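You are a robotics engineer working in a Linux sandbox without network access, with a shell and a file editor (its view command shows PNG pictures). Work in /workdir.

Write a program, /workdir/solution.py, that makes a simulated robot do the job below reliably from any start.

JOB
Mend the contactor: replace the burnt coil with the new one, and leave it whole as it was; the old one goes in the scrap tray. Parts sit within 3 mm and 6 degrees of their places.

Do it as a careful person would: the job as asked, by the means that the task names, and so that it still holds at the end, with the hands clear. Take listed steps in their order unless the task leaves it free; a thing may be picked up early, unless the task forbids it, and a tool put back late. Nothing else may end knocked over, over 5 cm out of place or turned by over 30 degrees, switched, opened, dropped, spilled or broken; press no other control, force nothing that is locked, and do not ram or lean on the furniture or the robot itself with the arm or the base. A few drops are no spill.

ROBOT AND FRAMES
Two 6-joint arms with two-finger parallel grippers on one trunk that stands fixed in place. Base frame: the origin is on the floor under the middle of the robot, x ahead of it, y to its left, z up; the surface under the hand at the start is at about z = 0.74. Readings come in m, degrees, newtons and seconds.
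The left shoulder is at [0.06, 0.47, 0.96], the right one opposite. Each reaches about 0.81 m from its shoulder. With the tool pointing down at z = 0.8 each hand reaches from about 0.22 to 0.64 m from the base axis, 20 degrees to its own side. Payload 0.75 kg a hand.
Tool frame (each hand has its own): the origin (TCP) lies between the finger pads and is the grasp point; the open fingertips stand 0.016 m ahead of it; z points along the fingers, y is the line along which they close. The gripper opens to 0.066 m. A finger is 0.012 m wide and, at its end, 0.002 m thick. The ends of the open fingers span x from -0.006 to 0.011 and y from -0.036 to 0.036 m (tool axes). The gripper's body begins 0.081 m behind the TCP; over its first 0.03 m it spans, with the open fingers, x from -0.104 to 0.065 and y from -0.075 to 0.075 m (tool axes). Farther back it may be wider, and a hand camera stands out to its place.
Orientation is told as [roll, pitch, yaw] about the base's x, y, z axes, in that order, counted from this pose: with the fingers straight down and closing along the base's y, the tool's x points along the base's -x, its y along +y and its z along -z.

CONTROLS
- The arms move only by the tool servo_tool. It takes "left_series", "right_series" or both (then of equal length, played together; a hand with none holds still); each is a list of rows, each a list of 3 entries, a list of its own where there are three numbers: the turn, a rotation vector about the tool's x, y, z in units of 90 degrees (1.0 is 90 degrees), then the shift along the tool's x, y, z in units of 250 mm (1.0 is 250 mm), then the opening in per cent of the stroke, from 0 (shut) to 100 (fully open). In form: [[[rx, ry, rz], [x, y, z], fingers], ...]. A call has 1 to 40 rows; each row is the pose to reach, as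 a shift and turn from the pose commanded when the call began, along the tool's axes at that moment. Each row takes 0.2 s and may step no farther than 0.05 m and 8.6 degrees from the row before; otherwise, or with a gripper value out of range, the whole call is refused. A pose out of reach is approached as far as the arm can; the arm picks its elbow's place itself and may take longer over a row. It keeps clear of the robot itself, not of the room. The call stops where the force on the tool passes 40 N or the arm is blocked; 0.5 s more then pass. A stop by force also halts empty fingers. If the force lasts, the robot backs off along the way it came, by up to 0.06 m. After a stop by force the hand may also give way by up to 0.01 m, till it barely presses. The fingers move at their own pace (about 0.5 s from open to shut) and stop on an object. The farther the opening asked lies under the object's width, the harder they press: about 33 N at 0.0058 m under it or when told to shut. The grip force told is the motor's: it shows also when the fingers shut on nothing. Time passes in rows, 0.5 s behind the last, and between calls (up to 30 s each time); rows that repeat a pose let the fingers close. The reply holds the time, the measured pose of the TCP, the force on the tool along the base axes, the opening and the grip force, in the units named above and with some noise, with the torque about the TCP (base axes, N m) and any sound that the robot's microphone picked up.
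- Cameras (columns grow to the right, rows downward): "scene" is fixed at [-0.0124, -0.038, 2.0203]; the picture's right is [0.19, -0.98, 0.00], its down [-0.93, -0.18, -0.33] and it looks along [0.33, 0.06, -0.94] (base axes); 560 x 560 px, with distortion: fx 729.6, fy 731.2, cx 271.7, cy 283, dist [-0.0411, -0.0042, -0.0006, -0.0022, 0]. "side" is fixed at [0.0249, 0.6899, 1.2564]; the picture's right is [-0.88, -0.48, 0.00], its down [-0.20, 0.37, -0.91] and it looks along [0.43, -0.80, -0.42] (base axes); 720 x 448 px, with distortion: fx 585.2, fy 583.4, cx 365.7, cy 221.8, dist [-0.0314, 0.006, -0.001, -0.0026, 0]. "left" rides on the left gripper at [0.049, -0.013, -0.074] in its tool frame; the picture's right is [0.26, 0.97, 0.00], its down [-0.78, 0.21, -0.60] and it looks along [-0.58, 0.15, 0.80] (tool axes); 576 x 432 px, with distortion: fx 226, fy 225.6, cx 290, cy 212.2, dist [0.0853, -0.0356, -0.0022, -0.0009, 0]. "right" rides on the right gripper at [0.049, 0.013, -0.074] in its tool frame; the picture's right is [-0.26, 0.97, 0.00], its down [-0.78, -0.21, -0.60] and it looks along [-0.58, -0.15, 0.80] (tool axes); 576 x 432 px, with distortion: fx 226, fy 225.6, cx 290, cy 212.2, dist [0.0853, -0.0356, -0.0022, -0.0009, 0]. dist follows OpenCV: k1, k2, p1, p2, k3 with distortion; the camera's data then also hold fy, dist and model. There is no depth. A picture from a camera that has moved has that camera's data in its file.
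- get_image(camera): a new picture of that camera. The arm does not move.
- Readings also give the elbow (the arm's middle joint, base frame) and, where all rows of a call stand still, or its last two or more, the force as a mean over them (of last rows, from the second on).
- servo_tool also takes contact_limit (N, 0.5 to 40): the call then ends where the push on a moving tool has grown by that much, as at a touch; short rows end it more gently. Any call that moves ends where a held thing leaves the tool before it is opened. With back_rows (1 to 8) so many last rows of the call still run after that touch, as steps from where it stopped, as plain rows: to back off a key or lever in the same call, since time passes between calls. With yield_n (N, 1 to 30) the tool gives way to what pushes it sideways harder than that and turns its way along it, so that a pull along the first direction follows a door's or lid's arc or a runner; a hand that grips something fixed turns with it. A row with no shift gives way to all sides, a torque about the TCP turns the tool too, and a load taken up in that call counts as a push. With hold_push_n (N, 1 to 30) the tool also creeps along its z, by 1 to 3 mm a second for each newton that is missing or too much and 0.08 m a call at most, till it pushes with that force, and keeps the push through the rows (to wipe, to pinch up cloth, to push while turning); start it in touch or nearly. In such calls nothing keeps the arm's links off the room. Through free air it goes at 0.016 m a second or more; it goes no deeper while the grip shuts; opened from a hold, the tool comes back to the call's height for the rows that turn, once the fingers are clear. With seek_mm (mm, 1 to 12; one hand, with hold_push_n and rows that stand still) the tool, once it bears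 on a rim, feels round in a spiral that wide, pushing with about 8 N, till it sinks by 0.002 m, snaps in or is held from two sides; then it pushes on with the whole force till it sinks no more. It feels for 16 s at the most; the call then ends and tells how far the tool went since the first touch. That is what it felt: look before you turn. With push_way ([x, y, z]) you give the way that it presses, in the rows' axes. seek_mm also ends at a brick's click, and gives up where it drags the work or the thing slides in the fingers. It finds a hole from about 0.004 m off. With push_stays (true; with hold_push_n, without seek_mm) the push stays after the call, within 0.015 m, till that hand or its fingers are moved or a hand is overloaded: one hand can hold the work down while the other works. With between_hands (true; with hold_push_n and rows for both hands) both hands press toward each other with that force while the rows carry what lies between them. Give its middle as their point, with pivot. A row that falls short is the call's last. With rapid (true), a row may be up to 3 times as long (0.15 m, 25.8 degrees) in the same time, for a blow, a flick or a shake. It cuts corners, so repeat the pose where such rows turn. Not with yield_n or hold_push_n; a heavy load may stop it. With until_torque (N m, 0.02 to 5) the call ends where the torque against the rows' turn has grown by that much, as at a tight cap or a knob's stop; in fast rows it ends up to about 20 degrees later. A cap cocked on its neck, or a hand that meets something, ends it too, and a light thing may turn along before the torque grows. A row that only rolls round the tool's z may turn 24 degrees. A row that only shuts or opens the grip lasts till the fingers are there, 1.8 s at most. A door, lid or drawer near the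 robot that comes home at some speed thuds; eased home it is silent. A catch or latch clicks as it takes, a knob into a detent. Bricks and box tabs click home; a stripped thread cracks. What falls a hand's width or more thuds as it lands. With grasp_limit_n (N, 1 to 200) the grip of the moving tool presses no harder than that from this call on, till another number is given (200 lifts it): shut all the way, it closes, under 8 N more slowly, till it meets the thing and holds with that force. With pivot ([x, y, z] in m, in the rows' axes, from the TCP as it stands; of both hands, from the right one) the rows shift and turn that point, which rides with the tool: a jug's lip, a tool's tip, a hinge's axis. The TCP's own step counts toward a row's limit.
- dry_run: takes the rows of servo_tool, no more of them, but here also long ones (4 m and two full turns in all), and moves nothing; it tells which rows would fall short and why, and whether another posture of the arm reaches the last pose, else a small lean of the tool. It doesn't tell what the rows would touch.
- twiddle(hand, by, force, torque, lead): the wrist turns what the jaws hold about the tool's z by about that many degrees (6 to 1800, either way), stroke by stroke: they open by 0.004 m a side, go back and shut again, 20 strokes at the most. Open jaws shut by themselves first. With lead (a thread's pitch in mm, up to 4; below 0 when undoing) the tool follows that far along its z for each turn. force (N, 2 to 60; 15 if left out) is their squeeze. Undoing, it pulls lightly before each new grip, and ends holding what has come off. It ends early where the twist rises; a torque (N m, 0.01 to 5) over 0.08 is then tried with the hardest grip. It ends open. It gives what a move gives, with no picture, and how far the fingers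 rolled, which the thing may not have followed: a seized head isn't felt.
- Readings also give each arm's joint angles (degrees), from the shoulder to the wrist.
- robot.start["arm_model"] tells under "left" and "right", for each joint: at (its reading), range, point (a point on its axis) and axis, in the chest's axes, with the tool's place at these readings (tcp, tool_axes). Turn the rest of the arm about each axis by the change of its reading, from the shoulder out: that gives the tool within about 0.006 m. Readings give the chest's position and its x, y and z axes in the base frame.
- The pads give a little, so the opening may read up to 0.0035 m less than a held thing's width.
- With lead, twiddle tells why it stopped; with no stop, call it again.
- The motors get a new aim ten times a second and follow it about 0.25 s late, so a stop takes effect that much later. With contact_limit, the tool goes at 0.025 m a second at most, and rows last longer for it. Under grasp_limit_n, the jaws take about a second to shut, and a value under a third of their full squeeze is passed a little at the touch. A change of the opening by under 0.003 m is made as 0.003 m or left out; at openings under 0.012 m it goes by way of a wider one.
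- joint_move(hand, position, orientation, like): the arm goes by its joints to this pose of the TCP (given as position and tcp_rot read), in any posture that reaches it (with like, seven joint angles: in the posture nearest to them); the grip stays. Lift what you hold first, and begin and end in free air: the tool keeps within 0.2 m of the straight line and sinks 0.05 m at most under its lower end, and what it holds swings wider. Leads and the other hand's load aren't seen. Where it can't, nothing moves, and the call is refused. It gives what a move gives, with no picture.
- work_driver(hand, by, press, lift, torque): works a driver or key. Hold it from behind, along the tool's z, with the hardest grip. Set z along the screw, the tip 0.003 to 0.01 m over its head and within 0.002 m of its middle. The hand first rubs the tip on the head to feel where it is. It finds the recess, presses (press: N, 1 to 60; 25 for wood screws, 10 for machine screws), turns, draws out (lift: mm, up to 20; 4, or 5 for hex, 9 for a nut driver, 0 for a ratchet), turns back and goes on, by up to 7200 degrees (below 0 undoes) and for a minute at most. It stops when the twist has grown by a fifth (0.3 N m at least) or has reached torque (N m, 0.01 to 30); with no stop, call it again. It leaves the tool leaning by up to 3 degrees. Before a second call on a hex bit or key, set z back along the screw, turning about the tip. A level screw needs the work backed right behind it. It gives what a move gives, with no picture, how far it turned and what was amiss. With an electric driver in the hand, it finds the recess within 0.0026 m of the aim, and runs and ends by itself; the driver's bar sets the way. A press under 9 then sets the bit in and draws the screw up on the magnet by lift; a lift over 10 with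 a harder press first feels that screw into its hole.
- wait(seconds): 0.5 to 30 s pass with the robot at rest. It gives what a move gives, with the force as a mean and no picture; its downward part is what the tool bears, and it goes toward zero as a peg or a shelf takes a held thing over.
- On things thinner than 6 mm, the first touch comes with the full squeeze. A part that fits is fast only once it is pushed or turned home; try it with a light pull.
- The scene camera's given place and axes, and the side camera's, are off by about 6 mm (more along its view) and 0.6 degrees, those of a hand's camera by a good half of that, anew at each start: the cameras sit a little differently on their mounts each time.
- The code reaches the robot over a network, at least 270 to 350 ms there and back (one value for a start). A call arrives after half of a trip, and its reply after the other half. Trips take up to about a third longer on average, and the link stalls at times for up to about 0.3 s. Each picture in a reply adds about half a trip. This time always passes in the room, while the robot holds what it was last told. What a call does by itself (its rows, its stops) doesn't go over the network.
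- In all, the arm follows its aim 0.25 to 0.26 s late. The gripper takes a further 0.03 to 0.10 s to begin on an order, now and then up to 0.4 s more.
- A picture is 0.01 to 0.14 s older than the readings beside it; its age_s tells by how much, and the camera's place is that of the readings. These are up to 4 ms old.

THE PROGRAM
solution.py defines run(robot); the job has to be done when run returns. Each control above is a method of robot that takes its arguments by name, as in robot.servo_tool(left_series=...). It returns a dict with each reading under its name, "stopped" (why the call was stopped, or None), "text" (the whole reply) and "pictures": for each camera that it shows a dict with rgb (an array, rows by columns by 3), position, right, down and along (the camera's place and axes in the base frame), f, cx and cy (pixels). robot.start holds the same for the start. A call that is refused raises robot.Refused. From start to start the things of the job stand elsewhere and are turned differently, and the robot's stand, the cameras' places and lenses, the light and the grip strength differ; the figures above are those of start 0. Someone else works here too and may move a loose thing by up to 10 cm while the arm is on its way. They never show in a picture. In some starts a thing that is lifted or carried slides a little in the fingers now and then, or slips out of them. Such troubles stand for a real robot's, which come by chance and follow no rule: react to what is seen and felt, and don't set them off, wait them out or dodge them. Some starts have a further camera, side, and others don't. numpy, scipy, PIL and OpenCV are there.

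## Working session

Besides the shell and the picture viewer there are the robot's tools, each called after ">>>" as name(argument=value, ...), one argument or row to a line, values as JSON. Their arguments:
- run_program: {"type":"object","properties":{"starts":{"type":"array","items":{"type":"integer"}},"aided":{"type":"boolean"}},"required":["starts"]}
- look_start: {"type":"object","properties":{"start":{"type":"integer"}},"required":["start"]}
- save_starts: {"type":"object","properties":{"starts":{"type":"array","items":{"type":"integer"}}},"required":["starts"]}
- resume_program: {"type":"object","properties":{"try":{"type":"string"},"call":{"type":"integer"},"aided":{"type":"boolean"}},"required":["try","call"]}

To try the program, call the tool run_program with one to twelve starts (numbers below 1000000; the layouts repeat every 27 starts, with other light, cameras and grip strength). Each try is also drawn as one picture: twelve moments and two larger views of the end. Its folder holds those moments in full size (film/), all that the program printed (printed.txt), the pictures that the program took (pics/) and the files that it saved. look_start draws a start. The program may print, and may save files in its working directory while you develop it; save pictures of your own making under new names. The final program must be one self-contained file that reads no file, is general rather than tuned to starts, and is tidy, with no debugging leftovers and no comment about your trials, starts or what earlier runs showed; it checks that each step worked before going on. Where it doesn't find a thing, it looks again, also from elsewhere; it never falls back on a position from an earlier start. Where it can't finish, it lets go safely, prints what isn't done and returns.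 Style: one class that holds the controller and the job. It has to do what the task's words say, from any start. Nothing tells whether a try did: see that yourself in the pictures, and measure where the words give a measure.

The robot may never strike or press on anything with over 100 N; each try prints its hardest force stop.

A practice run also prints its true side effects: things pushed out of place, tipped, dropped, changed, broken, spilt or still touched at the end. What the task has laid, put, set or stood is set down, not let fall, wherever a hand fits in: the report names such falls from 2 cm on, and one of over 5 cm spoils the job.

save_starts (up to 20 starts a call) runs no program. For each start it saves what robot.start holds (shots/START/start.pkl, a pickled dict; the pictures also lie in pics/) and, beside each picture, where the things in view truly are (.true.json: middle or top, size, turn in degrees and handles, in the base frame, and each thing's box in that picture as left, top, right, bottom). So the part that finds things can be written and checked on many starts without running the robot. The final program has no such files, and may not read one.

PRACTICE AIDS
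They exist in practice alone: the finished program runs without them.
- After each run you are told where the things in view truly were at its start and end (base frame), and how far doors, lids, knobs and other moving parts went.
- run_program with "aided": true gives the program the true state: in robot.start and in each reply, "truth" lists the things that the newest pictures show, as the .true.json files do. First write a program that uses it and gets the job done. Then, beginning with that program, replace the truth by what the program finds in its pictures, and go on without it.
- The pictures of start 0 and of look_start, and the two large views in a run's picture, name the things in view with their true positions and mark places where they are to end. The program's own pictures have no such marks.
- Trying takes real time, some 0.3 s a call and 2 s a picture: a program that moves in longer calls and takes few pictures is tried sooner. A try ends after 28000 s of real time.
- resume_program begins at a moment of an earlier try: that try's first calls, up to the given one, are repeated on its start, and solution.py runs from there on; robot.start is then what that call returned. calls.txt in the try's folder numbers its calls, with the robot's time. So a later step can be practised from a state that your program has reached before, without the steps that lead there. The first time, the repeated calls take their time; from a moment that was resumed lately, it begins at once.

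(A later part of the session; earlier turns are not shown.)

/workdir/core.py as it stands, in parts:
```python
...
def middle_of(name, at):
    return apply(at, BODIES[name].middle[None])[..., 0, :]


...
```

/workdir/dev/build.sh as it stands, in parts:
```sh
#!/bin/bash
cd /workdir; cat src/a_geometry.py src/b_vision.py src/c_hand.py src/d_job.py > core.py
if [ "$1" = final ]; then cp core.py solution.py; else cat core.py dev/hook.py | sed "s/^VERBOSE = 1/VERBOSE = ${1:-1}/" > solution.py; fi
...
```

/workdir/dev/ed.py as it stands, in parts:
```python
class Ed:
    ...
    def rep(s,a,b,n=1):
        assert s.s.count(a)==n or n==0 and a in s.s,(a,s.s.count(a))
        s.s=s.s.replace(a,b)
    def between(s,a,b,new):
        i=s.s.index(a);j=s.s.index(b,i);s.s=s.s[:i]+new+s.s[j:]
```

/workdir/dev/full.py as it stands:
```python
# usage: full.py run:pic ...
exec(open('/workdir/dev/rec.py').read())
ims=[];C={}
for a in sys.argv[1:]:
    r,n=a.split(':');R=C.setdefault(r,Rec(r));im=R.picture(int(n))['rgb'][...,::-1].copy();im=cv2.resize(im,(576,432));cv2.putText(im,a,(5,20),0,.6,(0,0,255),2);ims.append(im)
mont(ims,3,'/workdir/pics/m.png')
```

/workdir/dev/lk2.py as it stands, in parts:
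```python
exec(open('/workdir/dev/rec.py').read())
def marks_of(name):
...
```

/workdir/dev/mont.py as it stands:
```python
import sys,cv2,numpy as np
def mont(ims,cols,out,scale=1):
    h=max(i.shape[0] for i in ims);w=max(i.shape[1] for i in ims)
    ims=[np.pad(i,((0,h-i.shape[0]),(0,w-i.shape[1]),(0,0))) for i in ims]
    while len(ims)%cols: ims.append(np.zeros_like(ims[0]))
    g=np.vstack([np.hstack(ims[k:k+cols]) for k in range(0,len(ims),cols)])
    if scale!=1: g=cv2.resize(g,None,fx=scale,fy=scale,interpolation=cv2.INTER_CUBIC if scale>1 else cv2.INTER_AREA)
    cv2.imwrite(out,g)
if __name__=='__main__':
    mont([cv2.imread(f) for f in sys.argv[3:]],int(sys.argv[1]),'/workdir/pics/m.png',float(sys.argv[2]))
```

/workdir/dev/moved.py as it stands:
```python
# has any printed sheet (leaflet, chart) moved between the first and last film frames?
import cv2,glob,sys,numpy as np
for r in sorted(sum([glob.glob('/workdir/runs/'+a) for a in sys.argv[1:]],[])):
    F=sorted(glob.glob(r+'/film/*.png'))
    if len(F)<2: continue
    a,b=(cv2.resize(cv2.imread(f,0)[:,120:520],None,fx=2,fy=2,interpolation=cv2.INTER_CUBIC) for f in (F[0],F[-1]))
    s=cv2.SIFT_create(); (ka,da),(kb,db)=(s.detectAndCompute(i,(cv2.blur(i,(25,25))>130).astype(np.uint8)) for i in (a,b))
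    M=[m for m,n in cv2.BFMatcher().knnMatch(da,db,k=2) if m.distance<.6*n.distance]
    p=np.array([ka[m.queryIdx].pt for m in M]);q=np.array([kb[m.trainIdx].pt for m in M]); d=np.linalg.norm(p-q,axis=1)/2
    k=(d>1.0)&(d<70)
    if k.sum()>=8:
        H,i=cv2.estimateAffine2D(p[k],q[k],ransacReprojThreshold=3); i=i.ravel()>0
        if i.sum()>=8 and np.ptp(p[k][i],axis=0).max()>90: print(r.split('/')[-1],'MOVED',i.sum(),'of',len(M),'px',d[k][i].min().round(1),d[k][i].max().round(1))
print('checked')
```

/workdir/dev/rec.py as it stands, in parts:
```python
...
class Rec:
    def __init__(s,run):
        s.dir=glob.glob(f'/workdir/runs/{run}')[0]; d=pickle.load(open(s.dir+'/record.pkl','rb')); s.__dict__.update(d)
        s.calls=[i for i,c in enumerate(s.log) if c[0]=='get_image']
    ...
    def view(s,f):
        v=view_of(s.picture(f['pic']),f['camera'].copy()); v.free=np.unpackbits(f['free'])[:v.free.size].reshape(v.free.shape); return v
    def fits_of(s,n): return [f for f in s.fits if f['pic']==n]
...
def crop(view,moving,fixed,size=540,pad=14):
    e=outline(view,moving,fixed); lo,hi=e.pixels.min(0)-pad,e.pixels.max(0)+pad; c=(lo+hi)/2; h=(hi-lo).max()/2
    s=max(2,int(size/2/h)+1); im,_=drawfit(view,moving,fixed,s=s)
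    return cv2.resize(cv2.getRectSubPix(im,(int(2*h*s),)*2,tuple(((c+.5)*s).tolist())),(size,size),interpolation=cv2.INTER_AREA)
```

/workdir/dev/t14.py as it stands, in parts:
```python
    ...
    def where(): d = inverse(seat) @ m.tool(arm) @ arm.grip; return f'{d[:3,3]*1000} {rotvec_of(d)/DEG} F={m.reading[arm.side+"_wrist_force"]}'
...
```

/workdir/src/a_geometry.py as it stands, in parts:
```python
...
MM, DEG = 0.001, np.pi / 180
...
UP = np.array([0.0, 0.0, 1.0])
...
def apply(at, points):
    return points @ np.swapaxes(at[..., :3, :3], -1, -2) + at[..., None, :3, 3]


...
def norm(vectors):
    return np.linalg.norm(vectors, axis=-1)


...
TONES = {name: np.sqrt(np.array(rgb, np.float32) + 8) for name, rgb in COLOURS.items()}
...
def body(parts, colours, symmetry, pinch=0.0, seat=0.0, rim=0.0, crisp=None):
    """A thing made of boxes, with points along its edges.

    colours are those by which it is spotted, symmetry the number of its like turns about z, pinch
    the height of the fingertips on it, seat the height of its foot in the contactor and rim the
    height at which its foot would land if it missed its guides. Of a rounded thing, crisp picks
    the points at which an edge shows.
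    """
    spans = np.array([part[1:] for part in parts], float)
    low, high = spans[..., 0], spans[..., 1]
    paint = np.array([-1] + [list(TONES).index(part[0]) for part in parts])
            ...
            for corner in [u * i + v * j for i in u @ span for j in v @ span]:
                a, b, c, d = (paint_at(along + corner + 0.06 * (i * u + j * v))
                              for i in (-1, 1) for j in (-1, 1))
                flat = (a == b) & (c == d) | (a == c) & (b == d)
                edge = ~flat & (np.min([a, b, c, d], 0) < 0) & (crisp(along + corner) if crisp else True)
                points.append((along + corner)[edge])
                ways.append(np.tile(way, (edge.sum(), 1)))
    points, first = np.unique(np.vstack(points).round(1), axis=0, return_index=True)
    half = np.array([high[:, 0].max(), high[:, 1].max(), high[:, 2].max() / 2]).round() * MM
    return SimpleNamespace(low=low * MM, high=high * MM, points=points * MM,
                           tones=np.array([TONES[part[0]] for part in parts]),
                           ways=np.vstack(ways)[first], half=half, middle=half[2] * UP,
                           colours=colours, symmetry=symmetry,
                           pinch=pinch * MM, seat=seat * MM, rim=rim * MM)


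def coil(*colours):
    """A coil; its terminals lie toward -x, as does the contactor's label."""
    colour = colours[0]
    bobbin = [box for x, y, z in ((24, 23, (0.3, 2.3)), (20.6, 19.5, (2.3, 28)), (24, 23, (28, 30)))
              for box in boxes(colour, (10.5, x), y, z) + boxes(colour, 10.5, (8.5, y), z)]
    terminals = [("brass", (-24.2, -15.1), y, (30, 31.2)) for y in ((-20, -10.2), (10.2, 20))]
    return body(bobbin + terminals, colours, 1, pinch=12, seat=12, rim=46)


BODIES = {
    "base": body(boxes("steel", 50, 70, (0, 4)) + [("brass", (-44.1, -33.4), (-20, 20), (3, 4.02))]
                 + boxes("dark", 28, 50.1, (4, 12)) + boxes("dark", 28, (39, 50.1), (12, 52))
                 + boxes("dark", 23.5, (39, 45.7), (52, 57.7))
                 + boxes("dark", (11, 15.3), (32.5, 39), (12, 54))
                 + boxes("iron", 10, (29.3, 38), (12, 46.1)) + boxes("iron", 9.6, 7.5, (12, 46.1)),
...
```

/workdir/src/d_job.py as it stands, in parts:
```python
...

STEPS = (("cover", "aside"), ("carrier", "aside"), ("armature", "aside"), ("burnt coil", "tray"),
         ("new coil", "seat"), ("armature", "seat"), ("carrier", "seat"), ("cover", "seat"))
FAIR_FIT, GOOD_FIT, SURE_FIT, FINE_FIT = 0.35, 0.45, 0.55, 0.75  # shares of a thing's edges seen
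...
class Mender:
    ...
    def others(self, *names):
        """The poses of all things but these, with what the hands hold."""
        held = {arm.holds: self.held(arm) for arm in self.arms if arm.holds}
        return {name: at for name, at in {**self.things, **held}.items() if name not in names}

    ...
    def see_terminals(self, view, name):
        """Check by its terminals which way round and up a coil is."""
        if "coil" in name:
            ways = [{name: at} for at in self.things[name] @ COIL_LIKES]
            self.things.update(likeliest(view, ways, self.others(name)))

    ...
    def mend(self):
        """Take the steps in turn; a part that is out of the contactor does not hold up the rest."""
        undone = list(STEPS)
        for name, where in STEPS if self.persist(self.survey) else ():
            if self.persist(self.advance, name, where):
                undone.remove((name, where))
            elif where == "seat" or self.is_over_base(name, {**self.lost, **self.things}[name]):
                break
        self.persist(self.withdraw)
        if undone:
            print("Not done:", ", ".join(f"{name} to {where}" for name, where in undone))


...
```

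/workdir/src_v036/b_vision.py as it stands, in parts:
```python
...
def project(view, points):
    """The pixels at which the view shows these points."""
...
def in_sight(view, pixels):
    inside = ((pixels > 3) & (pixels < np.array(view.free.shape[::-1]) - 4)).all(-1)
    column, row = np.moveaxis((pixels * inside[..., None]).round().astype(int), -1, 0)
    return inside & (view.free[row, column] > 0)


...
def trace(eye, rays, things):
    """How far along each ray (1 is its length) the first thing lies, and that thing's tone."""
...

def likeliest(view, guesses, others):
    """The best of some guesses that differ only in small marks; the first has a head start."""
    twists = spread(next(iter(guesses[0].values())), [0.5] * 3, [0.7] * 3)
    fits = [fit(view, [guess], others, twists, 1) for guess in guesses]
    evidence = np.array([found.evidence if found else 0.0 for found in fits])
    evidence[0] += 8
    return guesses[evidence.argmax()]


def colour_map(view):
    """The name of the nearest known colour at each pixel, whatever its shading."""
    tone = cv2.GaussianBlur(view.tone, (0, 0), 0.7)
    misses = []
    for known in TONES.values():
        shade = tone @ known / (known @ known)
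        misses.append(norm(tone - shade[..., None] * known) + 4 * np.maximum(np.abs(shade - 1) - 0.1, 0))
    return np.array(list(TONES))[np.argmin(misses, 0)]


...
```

```bash
cd /workdir && python3 - <<'EOF'
exec(open('/workdir/dev/ed.py').read())
with Ed('src/a_geometry.py') as e:
    e.rep('''    """A thing made of boxes, with points along its edges.
''','''    """A thing made of boxes, with points along its edges and marks on top of its brass parts.
''')
    e.rep('''    half = np.array([high[:, 0].max(), high[:, 1].max(), high[:, 2].max() / 2]).round() * MM
    return SimpleNamespace(low=low * MM, high=high * MM, points=points * MM,
''','''    half = np.array([high[:, 0].max(), high[:, 1].max(), high[:, 2].max() / 2]).round() * MM
    top = np.mgrid[0.15:0.85:4j, 0.15:0.85:4j, 1:2].reshape(3, -1, 1).T
    marks = (low[:, None] + top * (high - low)[:, None])[[part[0] == "brass" for part in parts]]
    return SimpleNamespace(low=low * MM, high=high * MM, points=points * MM, marks=marks.reshape(-1, 3) * MM,
''')
with Ed('src/b_vision.py') as e:
    e.between('def likeliest(','def colour_map(','''def yellowness(tones):
    return (tones[..., :2].mean(-1) - tones[..., 2]) / tones.mean(-1)


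def likeliest(view, guesses, others):
    """Of guesses that differ only in their brass marks, the one that shows them; in doubt the first."""
    eye, votes = view.camera[:3, 3], 4.0 * (np.arange(len(guesses)) == 0)
    for index, guess in enumerate(guesses):
        for name, at in guess.items():
            marks = apply(at, BODIES[name].marks)
            pixels = project(view, marks)
            seen = in_sight(view, pixels) & (trace(eye, marks - eye, {**others, **guess})[0] > 0.997)
            column, row = pixels[seen].round().astype(int).T
            limit = (yellowness(TONES["brass"]) + yellowness(BODIES[name].tones[0])) / 2
            votes[index] += np.where(yellowness(view.tone[row, column]) > limit, 0.7, -0.3).sum()
    return guesses[votes.argmax()]


''')
with Ed('src/d_job.py') as e:
    e.rep('''        """Check by its terminals which way round and up a coil is."""
        if "coil" in name:''','''        """Check by its terminals which way round and up the new coil is."""
        if name == "new coil":''')
EOF
dev/build.sh 2; awk 'length>108' src/*.py; cat > dev/lk3.py <<'EOF'
exec(open('/workdir/dev/rec.py').read())
print(BODIES['new coil'].marks.shape, BODIES['cover'].marks.shape, BODIES['base'].marks[[0,-1]]*1000)
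n_ok=0;tot=0
for d in sorted(sum([glob.glob('/workdir/runs/'+g) for g in sys.argv[1:]],[])):
    R=Rec(d.split('/')[-1]); F=R.fits; i=0
    while i<len(F):
        f=F[i]; g=f['guesses'][0]
        isl=len(f['guesses'])==1 and f['tries']==1 and abs(norm(f['twists'][0,:3])-0.5*DEG)<1e-9
        if not isl: i+=1; continue
        n=2 if 'base' in g else 8
        G=[x['guesses'][0] for x in F[i:i+n]]; i+=n
        if list(g)[0]=='burnt coil': continue
        v=R.view(f); k=np.random.randint(n); order=G[k:]+G[:k]
        b=likeliest(v,order,f['fixed']); j=[x is b for x in G].index(True); tot+=1
        if j: print(d.split('/')[-1],f['pic'],list(g)[0],'first',k,'->',j)
print(tot)
EOF
(OMP_NUM_THREADS=1 python3 dev/lk3.py '036*' '040*' & OMP_NUM_THREADS=1 python3 dev/lk3.py '041*' '037*' '039*'; wait)
```

```text
1508 core.py
    return SimpleNamespace(low=low * MM, high=high * MM, points=points * MM, marks=marks.reshape(-1, 3) * MM,
(32, 3) (0, 3) [[-42.5  -14.     4.02]
 [-35.    14.     4.02]]
83
(32, 3) (0, 3) [[-42.5  -14.     4.02]
 [-35.    14.     4.02]]
036_start107 13 base first 0 -> 1
040_start136 13 base first 0 -> 1
148
```

```bash
cd /workdir && python3 - <<'EOF'
exec(open('/workdir/dev/ed.py').read())
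with Ed('src/a_geometry.py') as e:
    e.between('    return SimpleNamespace(low=low * MM','def coil(','''    return SimpleNamespace(low=low * MM, high=high * MM, half=half, middle=half[2] * UP,
                           points=points * MM, ways=np.vstack(ways)[first], marks=marks.reshape(-1, 3) * MM,
                           tones=np.array([TONES[part[0]] for part in parts]), colours=colours,
                           symmetry=symmetry, pinch=pinch * MM, seat=seat * MM, rim=rim * MM)


''')
with Ed('src/d_job.py') as e:
    e.rep('{**self.lost, **self.things}[name]','{**self.lost, **self.others()}[name]')
EOF
dev/build.sh 2; awk 'length>108' src/*.py; cp -r src src_v042
```

```text
1507 core.py
```

>>> run_program(
  starts=[152,153,154,155,156,157,158,159,160,161,162,163],
)

```text
start 152: the program ran to its end; ended at 340 s after 233 calls; force stops 1, the hardest at 40 N; side effects: none; picture: runs/042_start152/film.png
truly, at the start (base frame, m): new coil middle [0.333, 0.179, 0.755], turned -134.0 degrees; arc cover middle [0.45, 0.195, 0.809], turned -90.0 degrees; burnt coil middle [0.45, 0.195, 0.767], turned -90.0 degrees; scrap tray top [0.343, -0.031, 0.744], turned 131.0 degrees; scrap tray middle [0.343, -0.031, 0.755], turned 131.0 degrees; brown plug middle [0.335, -0.221, 0.746], turned -90.0 degrees; blue plug middle [0.375, -0.221, 0.746], turned -90.0 degrees; green plug middle [0.295, -0.233, 0.746], turned -90.0 degrees; black plug middle [0.415, -0.233, 0.746], turned -90.0 degrees; leaflet middle [0.65, 0.141, 0.873], turned -80.0 degrees; grey plug middle [0.255, -0.245, 0.746], turned -90.0 degrees
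truly, at the end (base frame, m): new coil middle [0.451, 0.195, 0.767], turned -90.0 degrees; arc cover middle [0.45, 0.195, 0.809], turned -90.0 degrees; burnt coil middle [0.342, -0.031, 0.759], turned -64.0 degrees; scrap tray top [0.343, -0.031, 0.744], turned 131.0 degrees; grey plug middle [0.255, -0.245, 0.746], turned -90.0 degrees; green plug middle [0.295, -0.233, 0.746], turned -90.0 degrees; brown plug middle [0.335, -0.221, 0.746], turned -90.0 degrees; black plug middle [0.415, -0.233, 0.746], turned -90.0 degrees; blue plug middle [0.375, -0.221, 0.746], turned -90.0 degrees
Trouble: stopped in row 4 (right hand): the force on the tool passed its limit at 40 N (th
  t=331 call 229 HEARD snap STOP None F=[2.5, -5.9, 24.0] w=0.0
END t 339.7 calls 233 pics 42 cpu 54

start 153: the program ran to its end; ended at 506 s after 291 calls; force stops 0; side effects: none; picture: runs/042_start153/film.png
truly, at the start (base frame, m): new coil middle [0.321, 0.001, 0.755], turned -28.0 degrees; arc cover middle [0.5, 0.145, 0.809], turned -90.0 degrees; burnt coil middle [0.5, 0.145, 0.767], turned -90.0 degrees; scrap tray top [0.505, -0.07, 0.744], turned -90.0 degrees; scrap tray middle [0.505, -0.07, 0.755], turned -90.0 degrees; green plug middle [0.345, -0.283, 0.746], turned -90.0 degrees; brown plug middle [0.385, -0.271, 0.746], turned -90.0 degrees; grey plug middle [0.305, -0.295, 0.746], turned -90.0 degrees; blue plug middle [0.425, -0.271, 0.746], turned -90.0 degrees; black plug middle [0.465, -0.283, 0.746], turned -90.0 degrees
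truly, at the end (base frame, m): new coil middle [0.501, 0.145, 0.767], turned -90.0 degrees; arc cover middle [0.5, 0.145, 0.809], turned -90.0 degrees; burnt coil middle [0.506, -0.067, 0.759], turned -45.0 degrees; scrap tray top [0.505, -0.069, 0.744], turned -90.0 degrees; grey plug middle [0.305, -0.295, 0.746], turned -90.0 degrees; green plug middle [0.345, -0.283, 0.746], turned -90.0 degrees; brown plug middle [0.385, -0.271, 0.746], turned -90.0 degrees; blue plug middle [0.425, -0.271, 0.746], turned -90.0 degrees; black plug middle [0.465, -0.283, 0.746], turned -90.0 degrees
Trouble: the burnt coil is not where it was expected.
  t=496 call 287 HEARD snap STOP None F=[-1.1, 2.2, 19.8] w=0.0
END t 505.4 calls 291 pics 56 cpu 111

start 154: the program ran to its end; ended at 1307 s after 401 calls; force stops 0; side effects: none; picture: runs/042_start154/film.png
truly, at the start (base frame, m): new coil middle [0.475, 0.024, 0.755], turned -57.0 degrees; arc cover middle [0.35, 0.045, 0.809], turned -90.0 degrees; burnt coil middle [0.35, 0.045, 0.767], turned -90.0 degrees; scrap tray top [0.357, -0.1, 0.744], turned 73.0 degrees; scrap tray middle [0.357, -0.1, 0.755], turned 73.0 degrees; blue plug middle [0.275, -0.371, 0.746], turned -90.0 degrees; black plug middle [0.315, -0.383, 0.746], turned -90.0 degrees; brown plug middle [0.235, -0.371, 0.746], turned -90.0 degrees; leaflet middle [0.661, 0.042, 0.873], turned -95.0 degrees; green plug middle [0.195, -0.383, 0.746], turned -90.0 degrees
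truly, at the end (base frame, m): new coil middle [0.35, 0.044, 0.767], turned -90.0 degrees; iron armature middle [0.35, 0.045, 0.794], turned -90.0 degrees; contact carrier middle [0.22, 0.2, 0.756], turned -89.0 degrees; arc cover middle [0.4, 0.218, 0.757], turned -90.0 degrees; burnt coil middle [0.357, -0.102, 0.759], turned -121.0 degrees; scrap tray top [0.357, -0.1, 0.744], turned 73.0 degrees; black plug middle [0.315, -0.383, 0.746], turned -90.0 degrees; blue plug middle [0.275, -0.371, 0.746], turned -90.0 degrees; brown plug middle [0.235, -0.371, 0.746], turned -90.0 degrees; green plug middle [0.195, -0.383, 0.746], turned -90.0 degrees; wiring chart middle [0.649, -0.47, 0.873], turned -90.0 degrees; scrap tray middle [0.357, -0.1, 0.755], turned 73.0 degrees
Trouble: the carrier is not where it was expected.
Trouble: the carrier is not where it was expected.
Trouble: the carrier does not let the fingers down beside it.
Trouble: the carrier is not where it was expected.
Trouble: the carrier is not where it was expected.
Not done: carrier to seat, cover to seat
END t 1306.4 calls 401 pics 130 cpu 733

start 155: the program ran to its end; ended at 602 s after 324 calls; force stops 0; side effects: none; picture: runs/042_start155/film.png
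truly, at the start (base frame, m): new coil middle [0.286, -0.177, 0.755], turned 88.0 degrees; arc cover middle [0.45, 0.045, 0.809], turned -90.0 degrees; burnt coil middle [0.45, 0.045, 0.767], turned -90.0 degrees; scrap tray top [0.455, -0.17, 0.744], turned -90.0 degrees; scrap tray middle [0.455, -0.17, 0.755], turned -90.0 degrees; brown plug middle [0.335, -0.371, 0.746], turned -90.0 degrees; blue plug middle [0.375, -0.371, 0.746], turned -90.0 degrees; green plug middle [0.295, -0.383, 0.746], turned -90.0 degrees; grey plug middle [0.255, -0.395, 0.746], turned -90.0 degrees; black plug middle [0.415, -0.383, 0.746], turned -90.0 degrees; leaflet middle [0.714, 0.009, 0.873], turned -98.0 degrees
truly, at the end (base frame, m): new coil middle [0.45, 0.045, 0.767], turned -90.0 degrees; arc cover middle [0.45, 0.045, 0.809], turned -90.0 degrees; burnt coil middle [0.456, -0.168, 0.759], turned 120.0 degrees; scrap tray top [0.455, -0.17, 0.744], turned -90.0 degrees; green plug middle [0.295, -0.383, 0.746], turned -90.0 degrees; brown plug middle [0.335, -0.371, 0.746], turned -90.0 degrees; grey plug middle [0.255, -0.395, 0.746], turned -90.0 degrees; blue plug middle [0.375, -0.371, 0.746], turned -90.0 degrees; black plug middle [0.415, -0.383, 0.746], turned -90.0 degrees; scrap tray middle [0.455, -0.17, 0.755], turned -90.0 degrees; wiring chart middle [0.749, -0.47, 0.873], turned -90.0 degrees
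Trouble: the burnt coil is not where it was expected.
Trouble: the carrier left the fingers.
  t=592 call 320 HEARD snap STOP None F=[-4.1, 5.0, 21.9] w=0.0
END t 601.5 calls 324 pics 59 cpu 127

start 156: the program ran to its end; ended at 498 s after 295 calls; force stops 0; side effects: none; picture: runs/042_start156/film.png
truly, at the start (base frame, m): new coil middle [0.34, -0.053, 0.755], turned 102.0 degrees; arc cover middle [0.45, 0.045, 0.809], turned -90.0 degrees; burnt coil middle [0.45, 0.045, 0.767], turned -90.0 degrees; scrap tray top [0.455, -0.17, 0.744], turned -90.0 degrees; scrap tray middle [0.455, -0.17, 0.755], turned -90.0 degrees; blue plug middle [0.375, -0.371, 0.746], turned -90.0 degrees; brown plug middle [0.335, -0.371, 0.746], turned -90.0 degrees; black plug middle [0.415, -0.383, 0.746], turned -90.0 degrees; green plug middle [0.295, -0.383, 0.746], turned -90.0 degrees; leaflet middle [0.652, 0.026, 0.873], turned -93.0 degrees; grey plug middle [0.255, -0.395, 0.746], turned -90.0 degrees
truly, at the end (base frame, m): new coil middle [0.451, 0.045, 0.767], turned -90.0 degrees; arc cover middle [0.45, 0.045, 0.809], turned -90.0 degrees; burnt coil middle [0.455, -0.17, 0.759], turned 121.0 degrees; scrap tray top [0.456, -0.17, 0.744], turned -90.0 degrees; green plug middle [0.295, -0.383, 0.746], turned -90.0 degrees; brown plug middle [0.335, -0.371, 0.746], turned -90.0 degrees; grey plug middle [0.255, -0.395, 0.746], turned -90.0 degrees; blue plug middle [0.375, -0.371, 0.746], turned -90.0 degrees; black plug middle [0.415, -0.383, 0.746], turned -90.0 degrees; scrap tray middle [0.456, -0.17, 0.755], turned -90.0 degrees
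Trouble: the carrier is not where it was expected.
  t=489 call 291 HEARD snap STOP None F=[4.4, -1.7, 25.1] w=0.0
END t 498.0 calls 295 pics 53 cpu 91

start 157: the program ran to its end; ended at 1301 s after 371 calls; force stops 0; side effects: none; picture: runs/042_start157/film.png
truly, at the start (base frame, m): new coil middle [0.557, -0.105, 0.755], turned -175.0 degrees; arc cover middle [0.4, 0.045, 0.809], turned -90.0 degrees; burnt coil middle [0.4, 0.045, 0.767], turned -90.0 degrees; scrap tray top [0.374, -0.089, 0.744], turned -89.0 degrees; scrap tray middle [0.374, -0.089, 0.755], turned -89.0 degrees; blue plug middle [0.325, -0.371, 0.746], turned -90.0 degrees; brown plug middle [0.285, -0.371, 0.746], turned -90.0 degrees; black plug middle [0.365, -0.383, 0.746], turned -90.0 degrees; green plug middle [0.245, -0.383, 0.746], turned -90.0 degrees; grey plug middle [0.205, -0.395, 0.746], turned -90.0 degrees; leaflet middle [0.733, 0.067, 0.873], turned -90.0 degrees
truly, at the end (base frame, m): new coil middle [0.4, 0.045, 0.767], turned -90.0 degrees; arc cover middle [0.4, 0.045, 0.809], turned -90.0 degrees; burnt coil middle [0.269, -0.013, 0.755], turned -33.0 degrees; scrap tray top [0.374, -0.089, 0.744], turned -89.0 degrees; black plug middle [0.365, -0.383, 0.746], turned -90.0 degrees; blue plug middle [0.325, -0.371, 0.746], turned -90.0 degrees; brown plug middle [0.285, -0.371, 0.746], turned -90.0 degrees; green plug middle [0.245, -0.383, 0.746], turned -90.0 degrees; grey plug middle [0.205, -0.395, 0.746], turned -90.0 degrees; wiring chart middle [0.699, -0.47, 0.873], turned -90.0 degrees
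Trouble: the burnt coil left the fingers.
Trouble: the burnt coil was not found.
Trouble: the burnt coil was not found.
Trouble: the burnt coil was not found.
  t=1292 call 367 HEARD snap STOP None F=[2.3, -1.8, 23.9] w=0.0
Not done: burnt coil to tray
END t 1300.7 calls 371 pics 94 cpu 691

start 158: the program ran to its end; ended at 395 s after 253 calls; force stops 0; side effects: none; picture: runs/042_start158/film.png
truly, at the start (base frame, m): new coil middle [0.315, 0.1, 0.755], turned 16.0 degrees; arc cover middle [0.45, 0.145, 0.809], turned -90.0 degrees; burnt coil middle [0.45, 0.145, 0.767], turned -90.0 degrees; scrap tray top [0.455, -0.07, 0.744], turned -90.0 degrees; scrap tray middle [0.455, -0.07, 0.755], turned -90.0 degrees; brown plug middle [0.335, -0.271, 0.746], turned -90.0 degrees; blue plug middle [0.375, -0.271, 0.746], turned -90.0 degrees; green plug middle [0.295, -0.283, 0.746], turned -90.0 degrees; black plug middle [0.415, -0.283, 0.746], turned -90.0 degrees; grey plug middle [0.255, -0.295, 0.746], turned -90.0 degrees; leaflet middle [0.671, 0.192, 0.873], turned -92.0 degrees
truly, at the end (base frame, m): new coil middle [0.451, 0.144, 0.767], turned -90.0 degrees; arc cover middle [0.45, 0.145, 0.809], turned -90.0 degrees; burnt coil middle [0.455, -0.069, 0.759], turned -135.0 degrees; scrap tray top [0.455, -0.07, 0.744], turned -90.0 degrees; green plug middle [0.295, -0.283, 0.746], turned -90.0 degrees; grey plug middle [0.255, -0.295, 0.746], turned -90.0 degrees; brown plug middle [0.335, -0.271, 0.746], turned -90.0 degrees; blue plug middle [0.375, -0.271, 0.746], turned -90.0 degrees; black plug middle [0.415, -0.283, 0.746], turned -90.0 degrees
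  t=386 call 249 HEARD snap STOP None F=[1.3, 0.7, 25.7] w=0.0
END t 394.5 calls 253 pics 47 cpu 61

start 159: the program ran to its end; ended at 615 s after 294 calls; force stops 0; side effects: none; picture: runs/042_start159/film.png
truly, at the start (base frame, m): new coil middle [0.368, 0.007, 0.755], turned -56.0 degrees; arc cover middle [0.5, 0.095, 0.809], turned -90.0 degrees; burnt coil middle [0.5, 0.095, 0.767], turned -90.0 degrees; scrap tray top [0.501, -0.059, 0.744], turned -38.0 degrees; scrap tray middle [0.501, -0.059, 0.755], turned -38.0 degrees; brown plug middle [0.385, -0.321, 0.746], turned -90.0 degrees; green plug middle [0.345, -0.333, 0.746], turned -90.0 degrees; grey plug middle [0.305, -0.345, 0.746], turned -90.0 degrees; blue plug middle [0.425, -0.321, 0.746], turned -90.0 degrees; leaflet middle [0.765, 0.143, 0.873], turned -85.0 degrees
truly, at the end (base frame, m): new coil middle [0.5, 0.095, 0.767], turned -90.0 degrees; arc cover middle [0.5, 0.095, 0.809], turned -90.0 degrees; burnt coil middle [0.499, -0.06, 0.759], turned -52.0 degrees; scrap tray top [0.501, -0.059, 0.744], turned -38.0 degrees; grey plug middle [0.305, -0.345, 0.746], turned -90.0 degrees; green plug middle [0.345, -0.333, 0.746], turned -90.0 degrees; brown plug middle [0.385, -0.321, 0.746], turned -90.0 degrees; blue plug middle [0.425, -0.321, 0.746], turned -90.0 degrees; black plug middle [0.465, -0.333, 0.746], turned -90.0 degrees
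Trouble: the burnt coil left the fingers.
  t=604 call 290 HEARD snap STOP None F=[4.4, -0.3, 24.5] w=0.0
END t 614.8 calls 294 pics 55 cpu 155

start 160: the program ran to its end; ended at 1038 s after 418 calls; force stops 0; side effects: none; picture: runs/042_start160/film.png
truly, at the start (base frame, m): new coil middle [0.528, -0.039, 0.755], turned 29.0 degrees; arc cover middle [0.5, 0.145, 0.809], turned -90.0 degrees; burnt coil middle [0.5, 0.145, 0.767], turned -90.0 degrees; scrap tray top [0.356, -0.087, 0.744], turned -142.0 degrees; scrap tray middle [0.356, -0.087, 0.755], turned -142.0 degrees; leaflet middle [0.708, 0.123, 0.873], turned -99.0 degrees; green plug middle [0.345, -0.283, 0.746], turned -90.0 degrees; brown plug middle [0.385, -0.271, 0.746], turned -90.0 degrees; grey plug middle [0.305, -0.295, 0.746], turned -90.0 degrees; blue plug middle [0.425, -0.271, 0.746], turned -90.0 degrees; black plug middle [0.465, -0.283, 0.746], turned -90.0 degrees
truly, at the end (base frame, m): new coil middle [0.5, 0.145, 0.767], turned -90.0 degrees; iron armature middle [0.365, 0.29, 0.75], turned -88.0 degrees; contact carrier middle [0.46, 0.317, 0.75], turned -91.0 degrees; arc cover middle [0.356, 0.155, 0.757], turned -90.0 degrees; burnt coil middle [0.352, -0.083, 0.759], turned -51.0 degrees; scrap tray top [0.356, -0.087, 0.744], turned -142.0 degrees; grey plug middle [0.305, -0.295, 0.746], turned -90.0 degrees; green plug middle [0.345, -0.283, 0.746], turned -90.0 degrees; brown plug middle [0.385, -0.271, 0.746], turned -90.0 degrees; blue plug middle [0.425, -0.271, 0.746], turned -90.0 degrees; black plug middle [0.465, -0.283, 0.746], turned -90.0 degrees; scrap tray middle [0.356, -0.087, 0.755], turned -142.0 degrees
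Trouble: the armature is not where it was expected.
Trouble: the armature can't be taken as it lies.
Trouble: the armature is not where it was expected.
Trouble: the armature can't be taken as it lies.
Trouble: the armature can't be taken as it lies.
Not done: armature to seat, carrier to seat, cover to seat
END t 1037.6 calls 418 pics 109 cpu 413

start 161: the program ran to its end; ended at 460 s after 282 calls; force stops 0; side effects: none; picture: runs/042_start161/film.png
truly, at the start (base frame, m): new coil middle [0.316, -0.001, 0.755], turned -69.0 degrees; arc cover middle [0.45, 0.095, 0.809], turned -90.0 degrees; burnt coil middle [0.45, 0.095, 0.767], turned -90.0 degrees; scrap tray top [0.455, -0.12, 0.744], turned -90.0 degrees; scrap tray middle [0.455, -0.12, 0.755], turned -90.0 degrees; brown plug middle [0.335, -0.321, 0.746], turned -90.0 degrees; blue plug middle [0.375, -0.321, 0.746], turned -90.0 degrees; green plug middle [0.295, -0.333, 0.746], turned -90.0 degrees; black plug middle [0.415, -0.333, 0.746], turned -90.0 degrees; grey plug middle [0.255, -0.345, 0.746], turned -90.0 degrees; leaflet middle [0.689, 0.028, 0.873], turned -90.0 degrees
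truly, at the end (base frame, m): new coil middle [0.451, 0.095, 0.767], turned -90.0 degrees; arc cover middle [0.45, 0.095, 0.809], turned -90.0 degrees; burnt coil middle [0.453, -0.121, 0.759], turned -134.0 degrees; scrap tray top [0.456, -0.119, 0.744], turned -90.0 degrees; green plug middle [0.295, -0.333, 0.746], turned -90.0 degrees; grey plug middle [0.255, -0.345, 0.746], turned -90.0 degrees; brown plug middle [0.335, -0.321, 0.746], turned -90.0 degrees; blue plug middle [0.375, -0.321, 0.746], turned -90.0 degrees; black plug middle [0.415, -0.333, 0.746], turned -90.0 degrees; scrap tray middle [0.456, -0.119, 0.755], turned -90.0 degrees; wiring chart middle [0.749, -0.42, 0.873], turned -90.0 degrees
Trouble: the burnt coil left the fingers.
  t=451 call 278 HEARD snap STOP None F=[2.0, -4.1, 20.3] w=0.0
END t 460.1 calls 282 pics 53 cpu 91

start 162: the program ran to its end; ended at 429 s after 264 calls; force stops 0; side effects: none; picture: runs/042_start162/film.png
truly, at the start (base frame, m): new coil middle [0.405, -0.105, 0.755], turned -133.0 degrees; arc cover middle [0.45, 0.095, 0.809], turned -90.0 degrees; burnt coil middle [0.45, 0.095, 0.767], turned -90.0 degrees; scrap tray top [0.329, 0.059, 0.744], turned 97.0 degrees; scrap tray middle [0.329, 0.059, 0.755], turned 97.0 degrees; brown plug middle [0.335, -0.321, 0.746], turned -90.0 degrees; blue plug middle [0.375, -0.321, 0.746], turned -90.0 degrees; green plug middle [0.295, -0.333, 0.746], turned -90.0 degrees; black plug middle [0.415, -0.333, 0.746], turned -90.0 degrees; grey plug middle [0.255, -0.345, 0.746], turned -90.0 degrees; leaflet middle [0.699, 0.051, 0.873], turned -98.0 degrees
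truly, at the end (base frame, m): new coil middle [0.45, 0.095, 0.767], turned -90.0 degrees; arc cover middle [0.45, 0.095, 0.809], turned -90.0 degrees; burnt coil middle [0.329, 0.058, 0.759], turned -54.0 degrees; scrap tray top [0.329, 0.059, 0.744], turned 97.0 degrees; green plug middle [0.295, -0.333, 0.746], turned -90.0 degrees; brown plug middle [0.335, -0.321, 0.746], turned -90.0 degrees; grey plug middle [0.255, -0.345, 0.746], turned -90.0 degrees; blue plug middle [0.375, -0.321, 0.746], turned -90.0 degrees; black plug middle [0.415, -0.333, 0.746], turned -90.0 degrees; wiring chart middle [0.749, -0.42, 0.873], turned -90.0 degrees
  t=420 call 260 HEARD snap STOP None F=[-17.9, 16.4, 19.5] w=0.0
END t 429.3 calls 264 pics 47 cpu 65

start 163: the program ran to its end; ended at 447 s after 271 calls; force stops 0; side effects: none; picture: runs/042_start163/film.png
truly, at the start (base frame, m): new coil middle [0.4, -0.048, 0.755], turned 18.0 degrees; arc cover middle [0.5, 0.195, 0.809], turned -90.0 degrees; burnt coil middle [0.5, 0.195, 0.767], turned -90.0 degrees; scrap tray top [0.505, -0.02, 0.744], turned -90.0 degrees; green plug middle [0.345, -0.233, 0.746], turned -90.0 degrees; brown plug middle [0.385, -0.221, 0.746], turned -90.0 degrees; grey plug middle [0.305, -0.245, 0.746], turned -90.0 degrees; scrap tray middle [0.505, -0.02, 0.755], turned -90.0 degrees; blue plug middle [0.425, -0.221, 0.746], turned -90.0 degrees; black plug middle [0.465, -0.233, 0.746], turned -90.0 degrees; leaflet middle [0.755, 0.154, 0.873], turned -71.0 degrees
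truly, at the end (base frame, m): new coil middle [0.5, 0.195, 0.767], turned -90.0 degrees; arc cover middle [0.5, 0.195, 0.809], turned -90.0 degrees; burnt coil middle [0.503, -0.019, 0.759], turned -135.0 degrees; scrap tray top [0.505, -0.02, 0.744], turned -90.0 degrees; grey plug middle [0.305, -0.245, 0.746], turned -90.0 degrees; green plug middle [0.345, -0.233, 0.746], turned -90.0 degrees; brown plug middle [0.385, -0.221, 0.746], turned -90.0 degrees; blue plug middle [0.425, -0.221, 0.746], turned -90.0 degrees; black plug middle [0.465, -0.233, 0.746], turned -90.0 degrees
  t=438 call 267 HEARD snap STOP None F=[5.2, -3.9, 23.4] w=0.0
END t 446.5 calls 271 pics 51 cpu 72
```

```bash
cd /workdir; python3 dev/moved.py '042*'; grep -v '^     mv\|^   fit\|mount' runs/042_start157/log.txt | sed -n 17,42p | cut -c1-200; python3 dev/full.py 042_start157:15 042_start157:16 042_start157:17 042_start157:18 042_start157:19 042_start157:20
```

```text
042_start157 MOVED 9 of 767 px 14.4 48.6
checked
t=120 call 72 p13 PLAN burnt coil->tray right via=tray up=[0. 0. 1.]>[0. 0. 1.] from [397.19  44.08 780.84] lean 30 span 0.534 roll -58 to [369.78 -86.58 772.84] lean 30 span 0.421 roll -89
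  t=144 descend touch=False e=[ 0.09 -0.96  0.35] F=[-4.7, -5.5, 5.3]
  t=148 grip 47.7 F=[-10.4, -10.9, 4.3] skew=[-1.35 -1.28  0.41] off=[-5.01  4.32 -1.91]
  t=152 call 88 HEARD None STOP stopped in row 12 (right hand): the held thing left the tool; the commanded pose is now the measured one F=[-9.3, -8.2, -1.4] w=0.0
Trouble: the burnt coil left the fingers.
  t=163 p15 SEARCH burnt coil 0.27/132 [500.71 368.7 ] up=[0. 0. 1.]; 0.09/133 [181.88 323.23] up=[0. 0. 1.]; 0.10/149 [161.8  276.26] up=[0. 0. 1.];
  t=169 p16 PERCH burnt coil [397.17  50.91 768.  ] 0.00
  t=200 p17 SEARCH burnt coil 0.45/242 [489.53 371.03] up=[-1.  0.  0.]; 0.44/241 [489.93 370.86] up=[-1.  0.  0.]; 0.29/97 [728.89 285.92] up=[-1.  0.  0.];
  t=223 p18 SEARCH burnt coil 0.39/94 [690.06  93.85] up=[0. 1. 0.]; 0.34/54 [669.88 319.41] up=[-1.  0.  0.]; 0.34/41 [423.69  84.08] up=[-1.  0.  0.];
  t=249 p19 SEARCH burnt coil 0.35/97 [504.34 -95.4 ] up=[-1.  0.  0.]; 0.41/68 [423.66 -42.39] up=[-1.  0.  0.]; 0.28/151 [251.21 363.43] up=[ 0. -1.  0.];
  t=270 p20 SEARCH burnt coil 0.20/177 [183.85 240.88] up=[-1.  0.  0.]; 0.21/189 [183.99 266.98] up=[-1.  0.  0.]; 0.18/168 [183.63 208.35] up=[-1.  0.  0.];
  t=293 p21 PERCH burnt coil [380.76 -46.46 840.49] 0.00
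  t=321 p22 SEARCH burnt coil 0.35/91 [447.01 -16.03] up=[-1.  0.  0.]; 0.21/73 [ 649.14 -272.02] up=[ 0. -1.  0.];
  t=338 p23 SEARCH burnt coil 0.44/120 [693.42  62.95] up=[0. 1. 0.]; 0.27/67 [ 694.71 -273.85] up=[0. 0. 1.]; 0.26/129 [373.43 -52.02] up=[0. 0. 1.];
  t=351 p24 SEARCH burnt coil 0.48/141 [736.76 110.69] up=[-1.  0.  0.]; 0.46/134 [704.93  53.95] up=[0. 1. 0.];
  t=362 p25 SEARCH burnt coil 0.41/160 [696.97  99.58] up=[-1.  0.  0.];
  t=383 p26 SEARCH burnt coil 0.86/27 [150.8   74.52] up=[-1.  0.  0.]; 0.45/52 [433.69  71.7 ] up=[0. 1. 0.];
  t=401 p27 SEARCH burnt coil 0.40/117 [375.56 105.02] up=[ 0. -1.  0.]; 0.43/116 [375.38 106.83] up=[ 0. -1.  0.];
  t=425 p28 SEARCH burnt coil 0.50/389 [304.2  360.79] up=[0. 0. 1.]; 0.49/397 [303.95 360.8 ] up=[0. 0. 1.]; 0.44/214 [349.16 366.92] up=[-1.  0.  0.];
  t=444 p29 SEARCH burnt coil 0.53/303 [426.45 359.95] up=[0. 0. 1.]; 0.18/103 [686.9  291.58] up=[ 0. -1.  0.];
  t=466 p30 SEARCH burnt coil 0.31/103 [709.36 115.75] up=[-1.  0.  0.]; 0.20/61 [687.9  357.21] up=[1. 0. 0.];
  t=479 p31 SEARCH burnt coil
Trouble: the burnt coil was not found.
  t=512 p32 SEARCH burnt coil 0.28/131 [529.72 368.51] up=[0. 0. 1.]; 0.06/136 [165.93 308.34] up=[0. 0. 1.]; 0.09/152 [161.8  275.69] up=[0. 0. 1.];
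  t=518 p33 PERCH burnt coil [397.17  50.91 768.  ] 0.00
  t=553 p34 SEARCH burnt coil 0.26/113 [696.04 291.27] up=[-1.  0.  0.]; 0.34/259 [500.87 371.36] up=[-1.  0.  0.]; 0.30/228 [502.26 372.47] up=[0. 1. 0.];
```

View /workdir/pics/m.png

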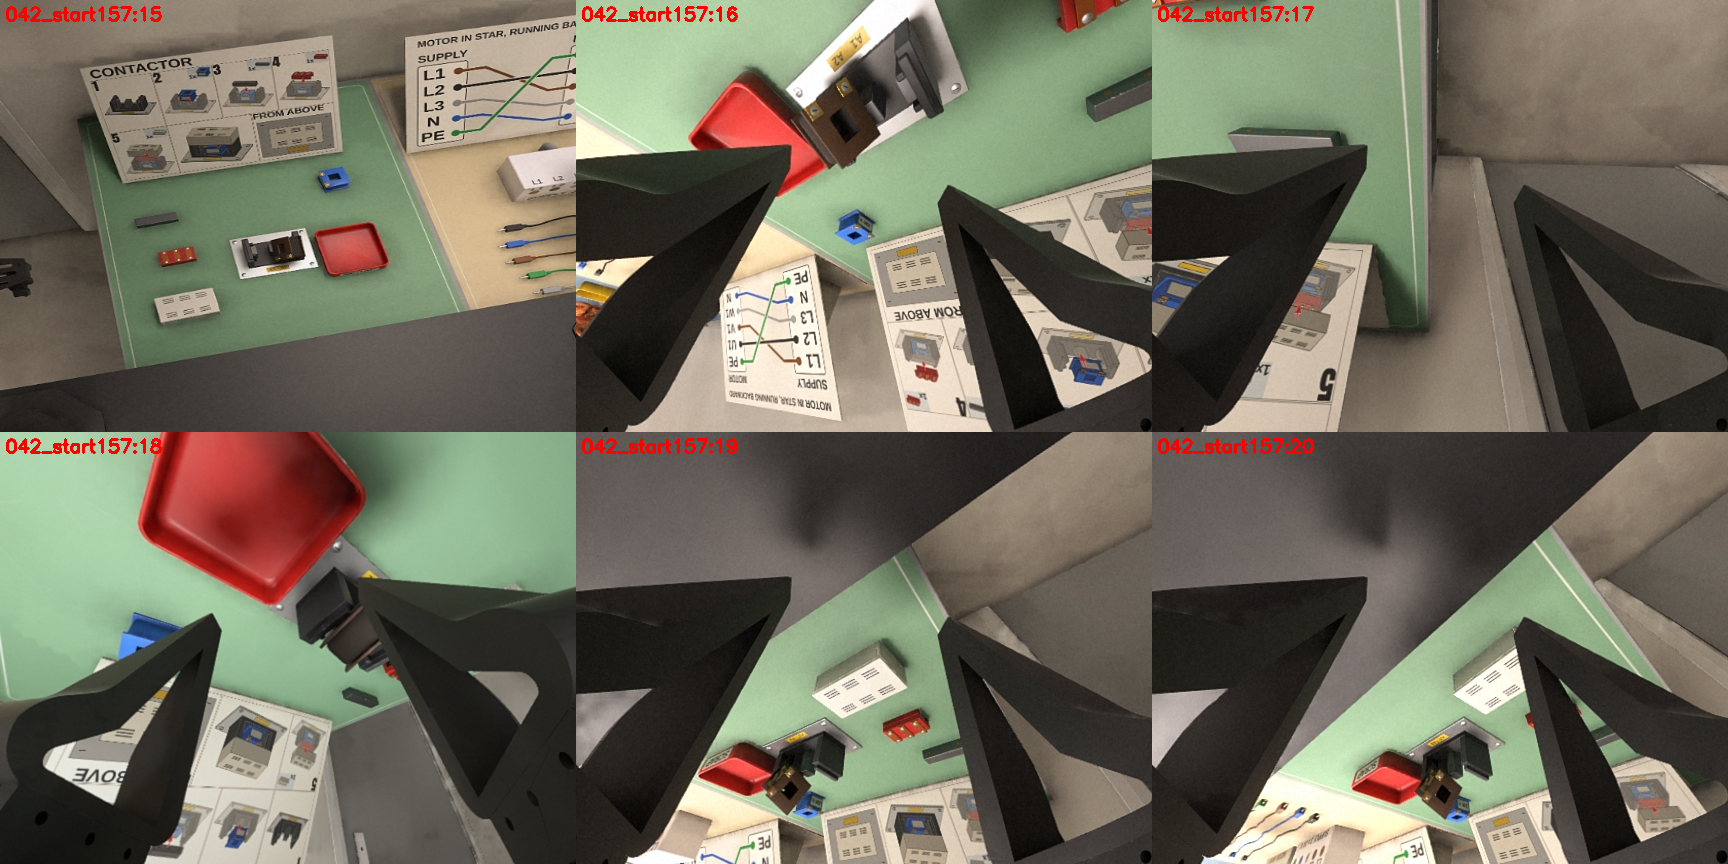

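```bash
cd /workdir && grep -v '^     mv\|mount' runs/042_start157/log.txt | grep -B2 PERCH | cut -c1-150; cat > dev/pf.py <<'EOF'
exec(open('/workdir/dev/rec.py').read())
R=Rec(sys.argv[1]); ims=[]
for p in sys.argv[2:]:
    p,k=(p.split(':')+['-1'])[:2]
    f=R.fits_of(int(p))[int(k)]; v=R.view(f); ims.append(crop(v,f['found']['poses'],f['fixed'],450,pad=25)); n=list(f['found']['poses'])[0]
    print(p,round(f['found']['score'],2),middle_of(n,f['found']['poses'][n])*1000,f['found']['poses'][n][2,:3],len(f['guesses']))
mont(ims,4,'/workdir/pics/m.png')
EOF
python3 dev/pf.py 042_start157 16 21 33 50
```

```text
   fit p16 ['base'] s=0.66 n=751 u=0.6 d=[ 1.92 -2.08 -0.41] r=[-0.09  0.51  0.17]
   fit p16 ['burnt coil'] s=0.49 n=324 u=2.4 d=[-9.68  5.07 -0.5 ] r=[-2.45 -6.74  0.8 ]
  t=169 p16 PERCH burnt coil [397.17  50.91 768.  ] 0.00
--
   fit p21 ['base'] s=0.58 n=342 u=0.6 d=[-1.43  0.69 -4.17] r=[-0.4   0.13  0.38]
   fit p21 ['burnt coil'] s=0.47 n=92 u=1.1 d=[-7.81  1.8   0.23] r=[0.53 1.81 3.06]
  t=293 p21 PERCH burnt coil [380.76 -46.46 840.49] 0.00
--
   fit p33 ['base'] s=0.67 n=743 u=0.2 d=[0.11 0.3  0.09] r=[0.08 0.   0.08]
   fit p33 ['burnt coil'] s=0.52 n=337 u=2.0 d=[-4.48 -2.8   1.07] r=[-1.31  3.    2.  ]
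  t=518 p33 PERCH burnt coil [397.17  50.91 768.  ] 0.00
--
   fit p38 ['base'] s=0.58 n=367 u=0.3 d=[-0.15  0.04 -0.38] r=[-0.05  0.13 -0.09]
   fit p38 ['burnt coil'] s=0.41 n=98 u=1.0 d=[-5.75  1.41 -2.12] r=[-1.44  0.97  2.12]
  t=638 p38 PERCH burnt coil [380.76 -46.46 840.49] 0.00
--
   fit p50 ['base'] s=0.67 n=744 u=0.2 d=[-0.11  0.28 -0.08] r=[ 0.07 -0.01 -0.01]
   fit p50 ['burnt coil'] s=0.51 n=322 u=2.2 d=[ 0.39  0.22 -1.43] r=[-0.7  -1.12  8.27]
  t=828 p50 PERCH burnt coil [397.17  50.91 768.  ] 0.00
--
   fit p55 ['base'] s=0.59 n=371 u=0.1 d=[-0.06  0.11 -0.09] r=[-0.01  0.01  0.  ]
   fit p55 ['burnt coil'] s=0.42 n=107 u=1.1 d=[-4.63  0.74 -4.05] r=[-2.93  0.95  1.35]
  t=916 p55 PERCH burnt coil [380.76 -46.46 840.49] 0.00
16 0.49 [380.9   29.41 806.18] [ 0.19 -0.65  0.73] 1201
21 0.47 [382.38  31.52 804.14] [ 0.14 -0.63  0.77] 801
33 0.52 [381.9   27.28 803.62] [ 0.22 -0.63  0.75] 1201
50 0.51 [381.76  27.5  804.07] [ 0.21 -0.62  0.76] 1201
```

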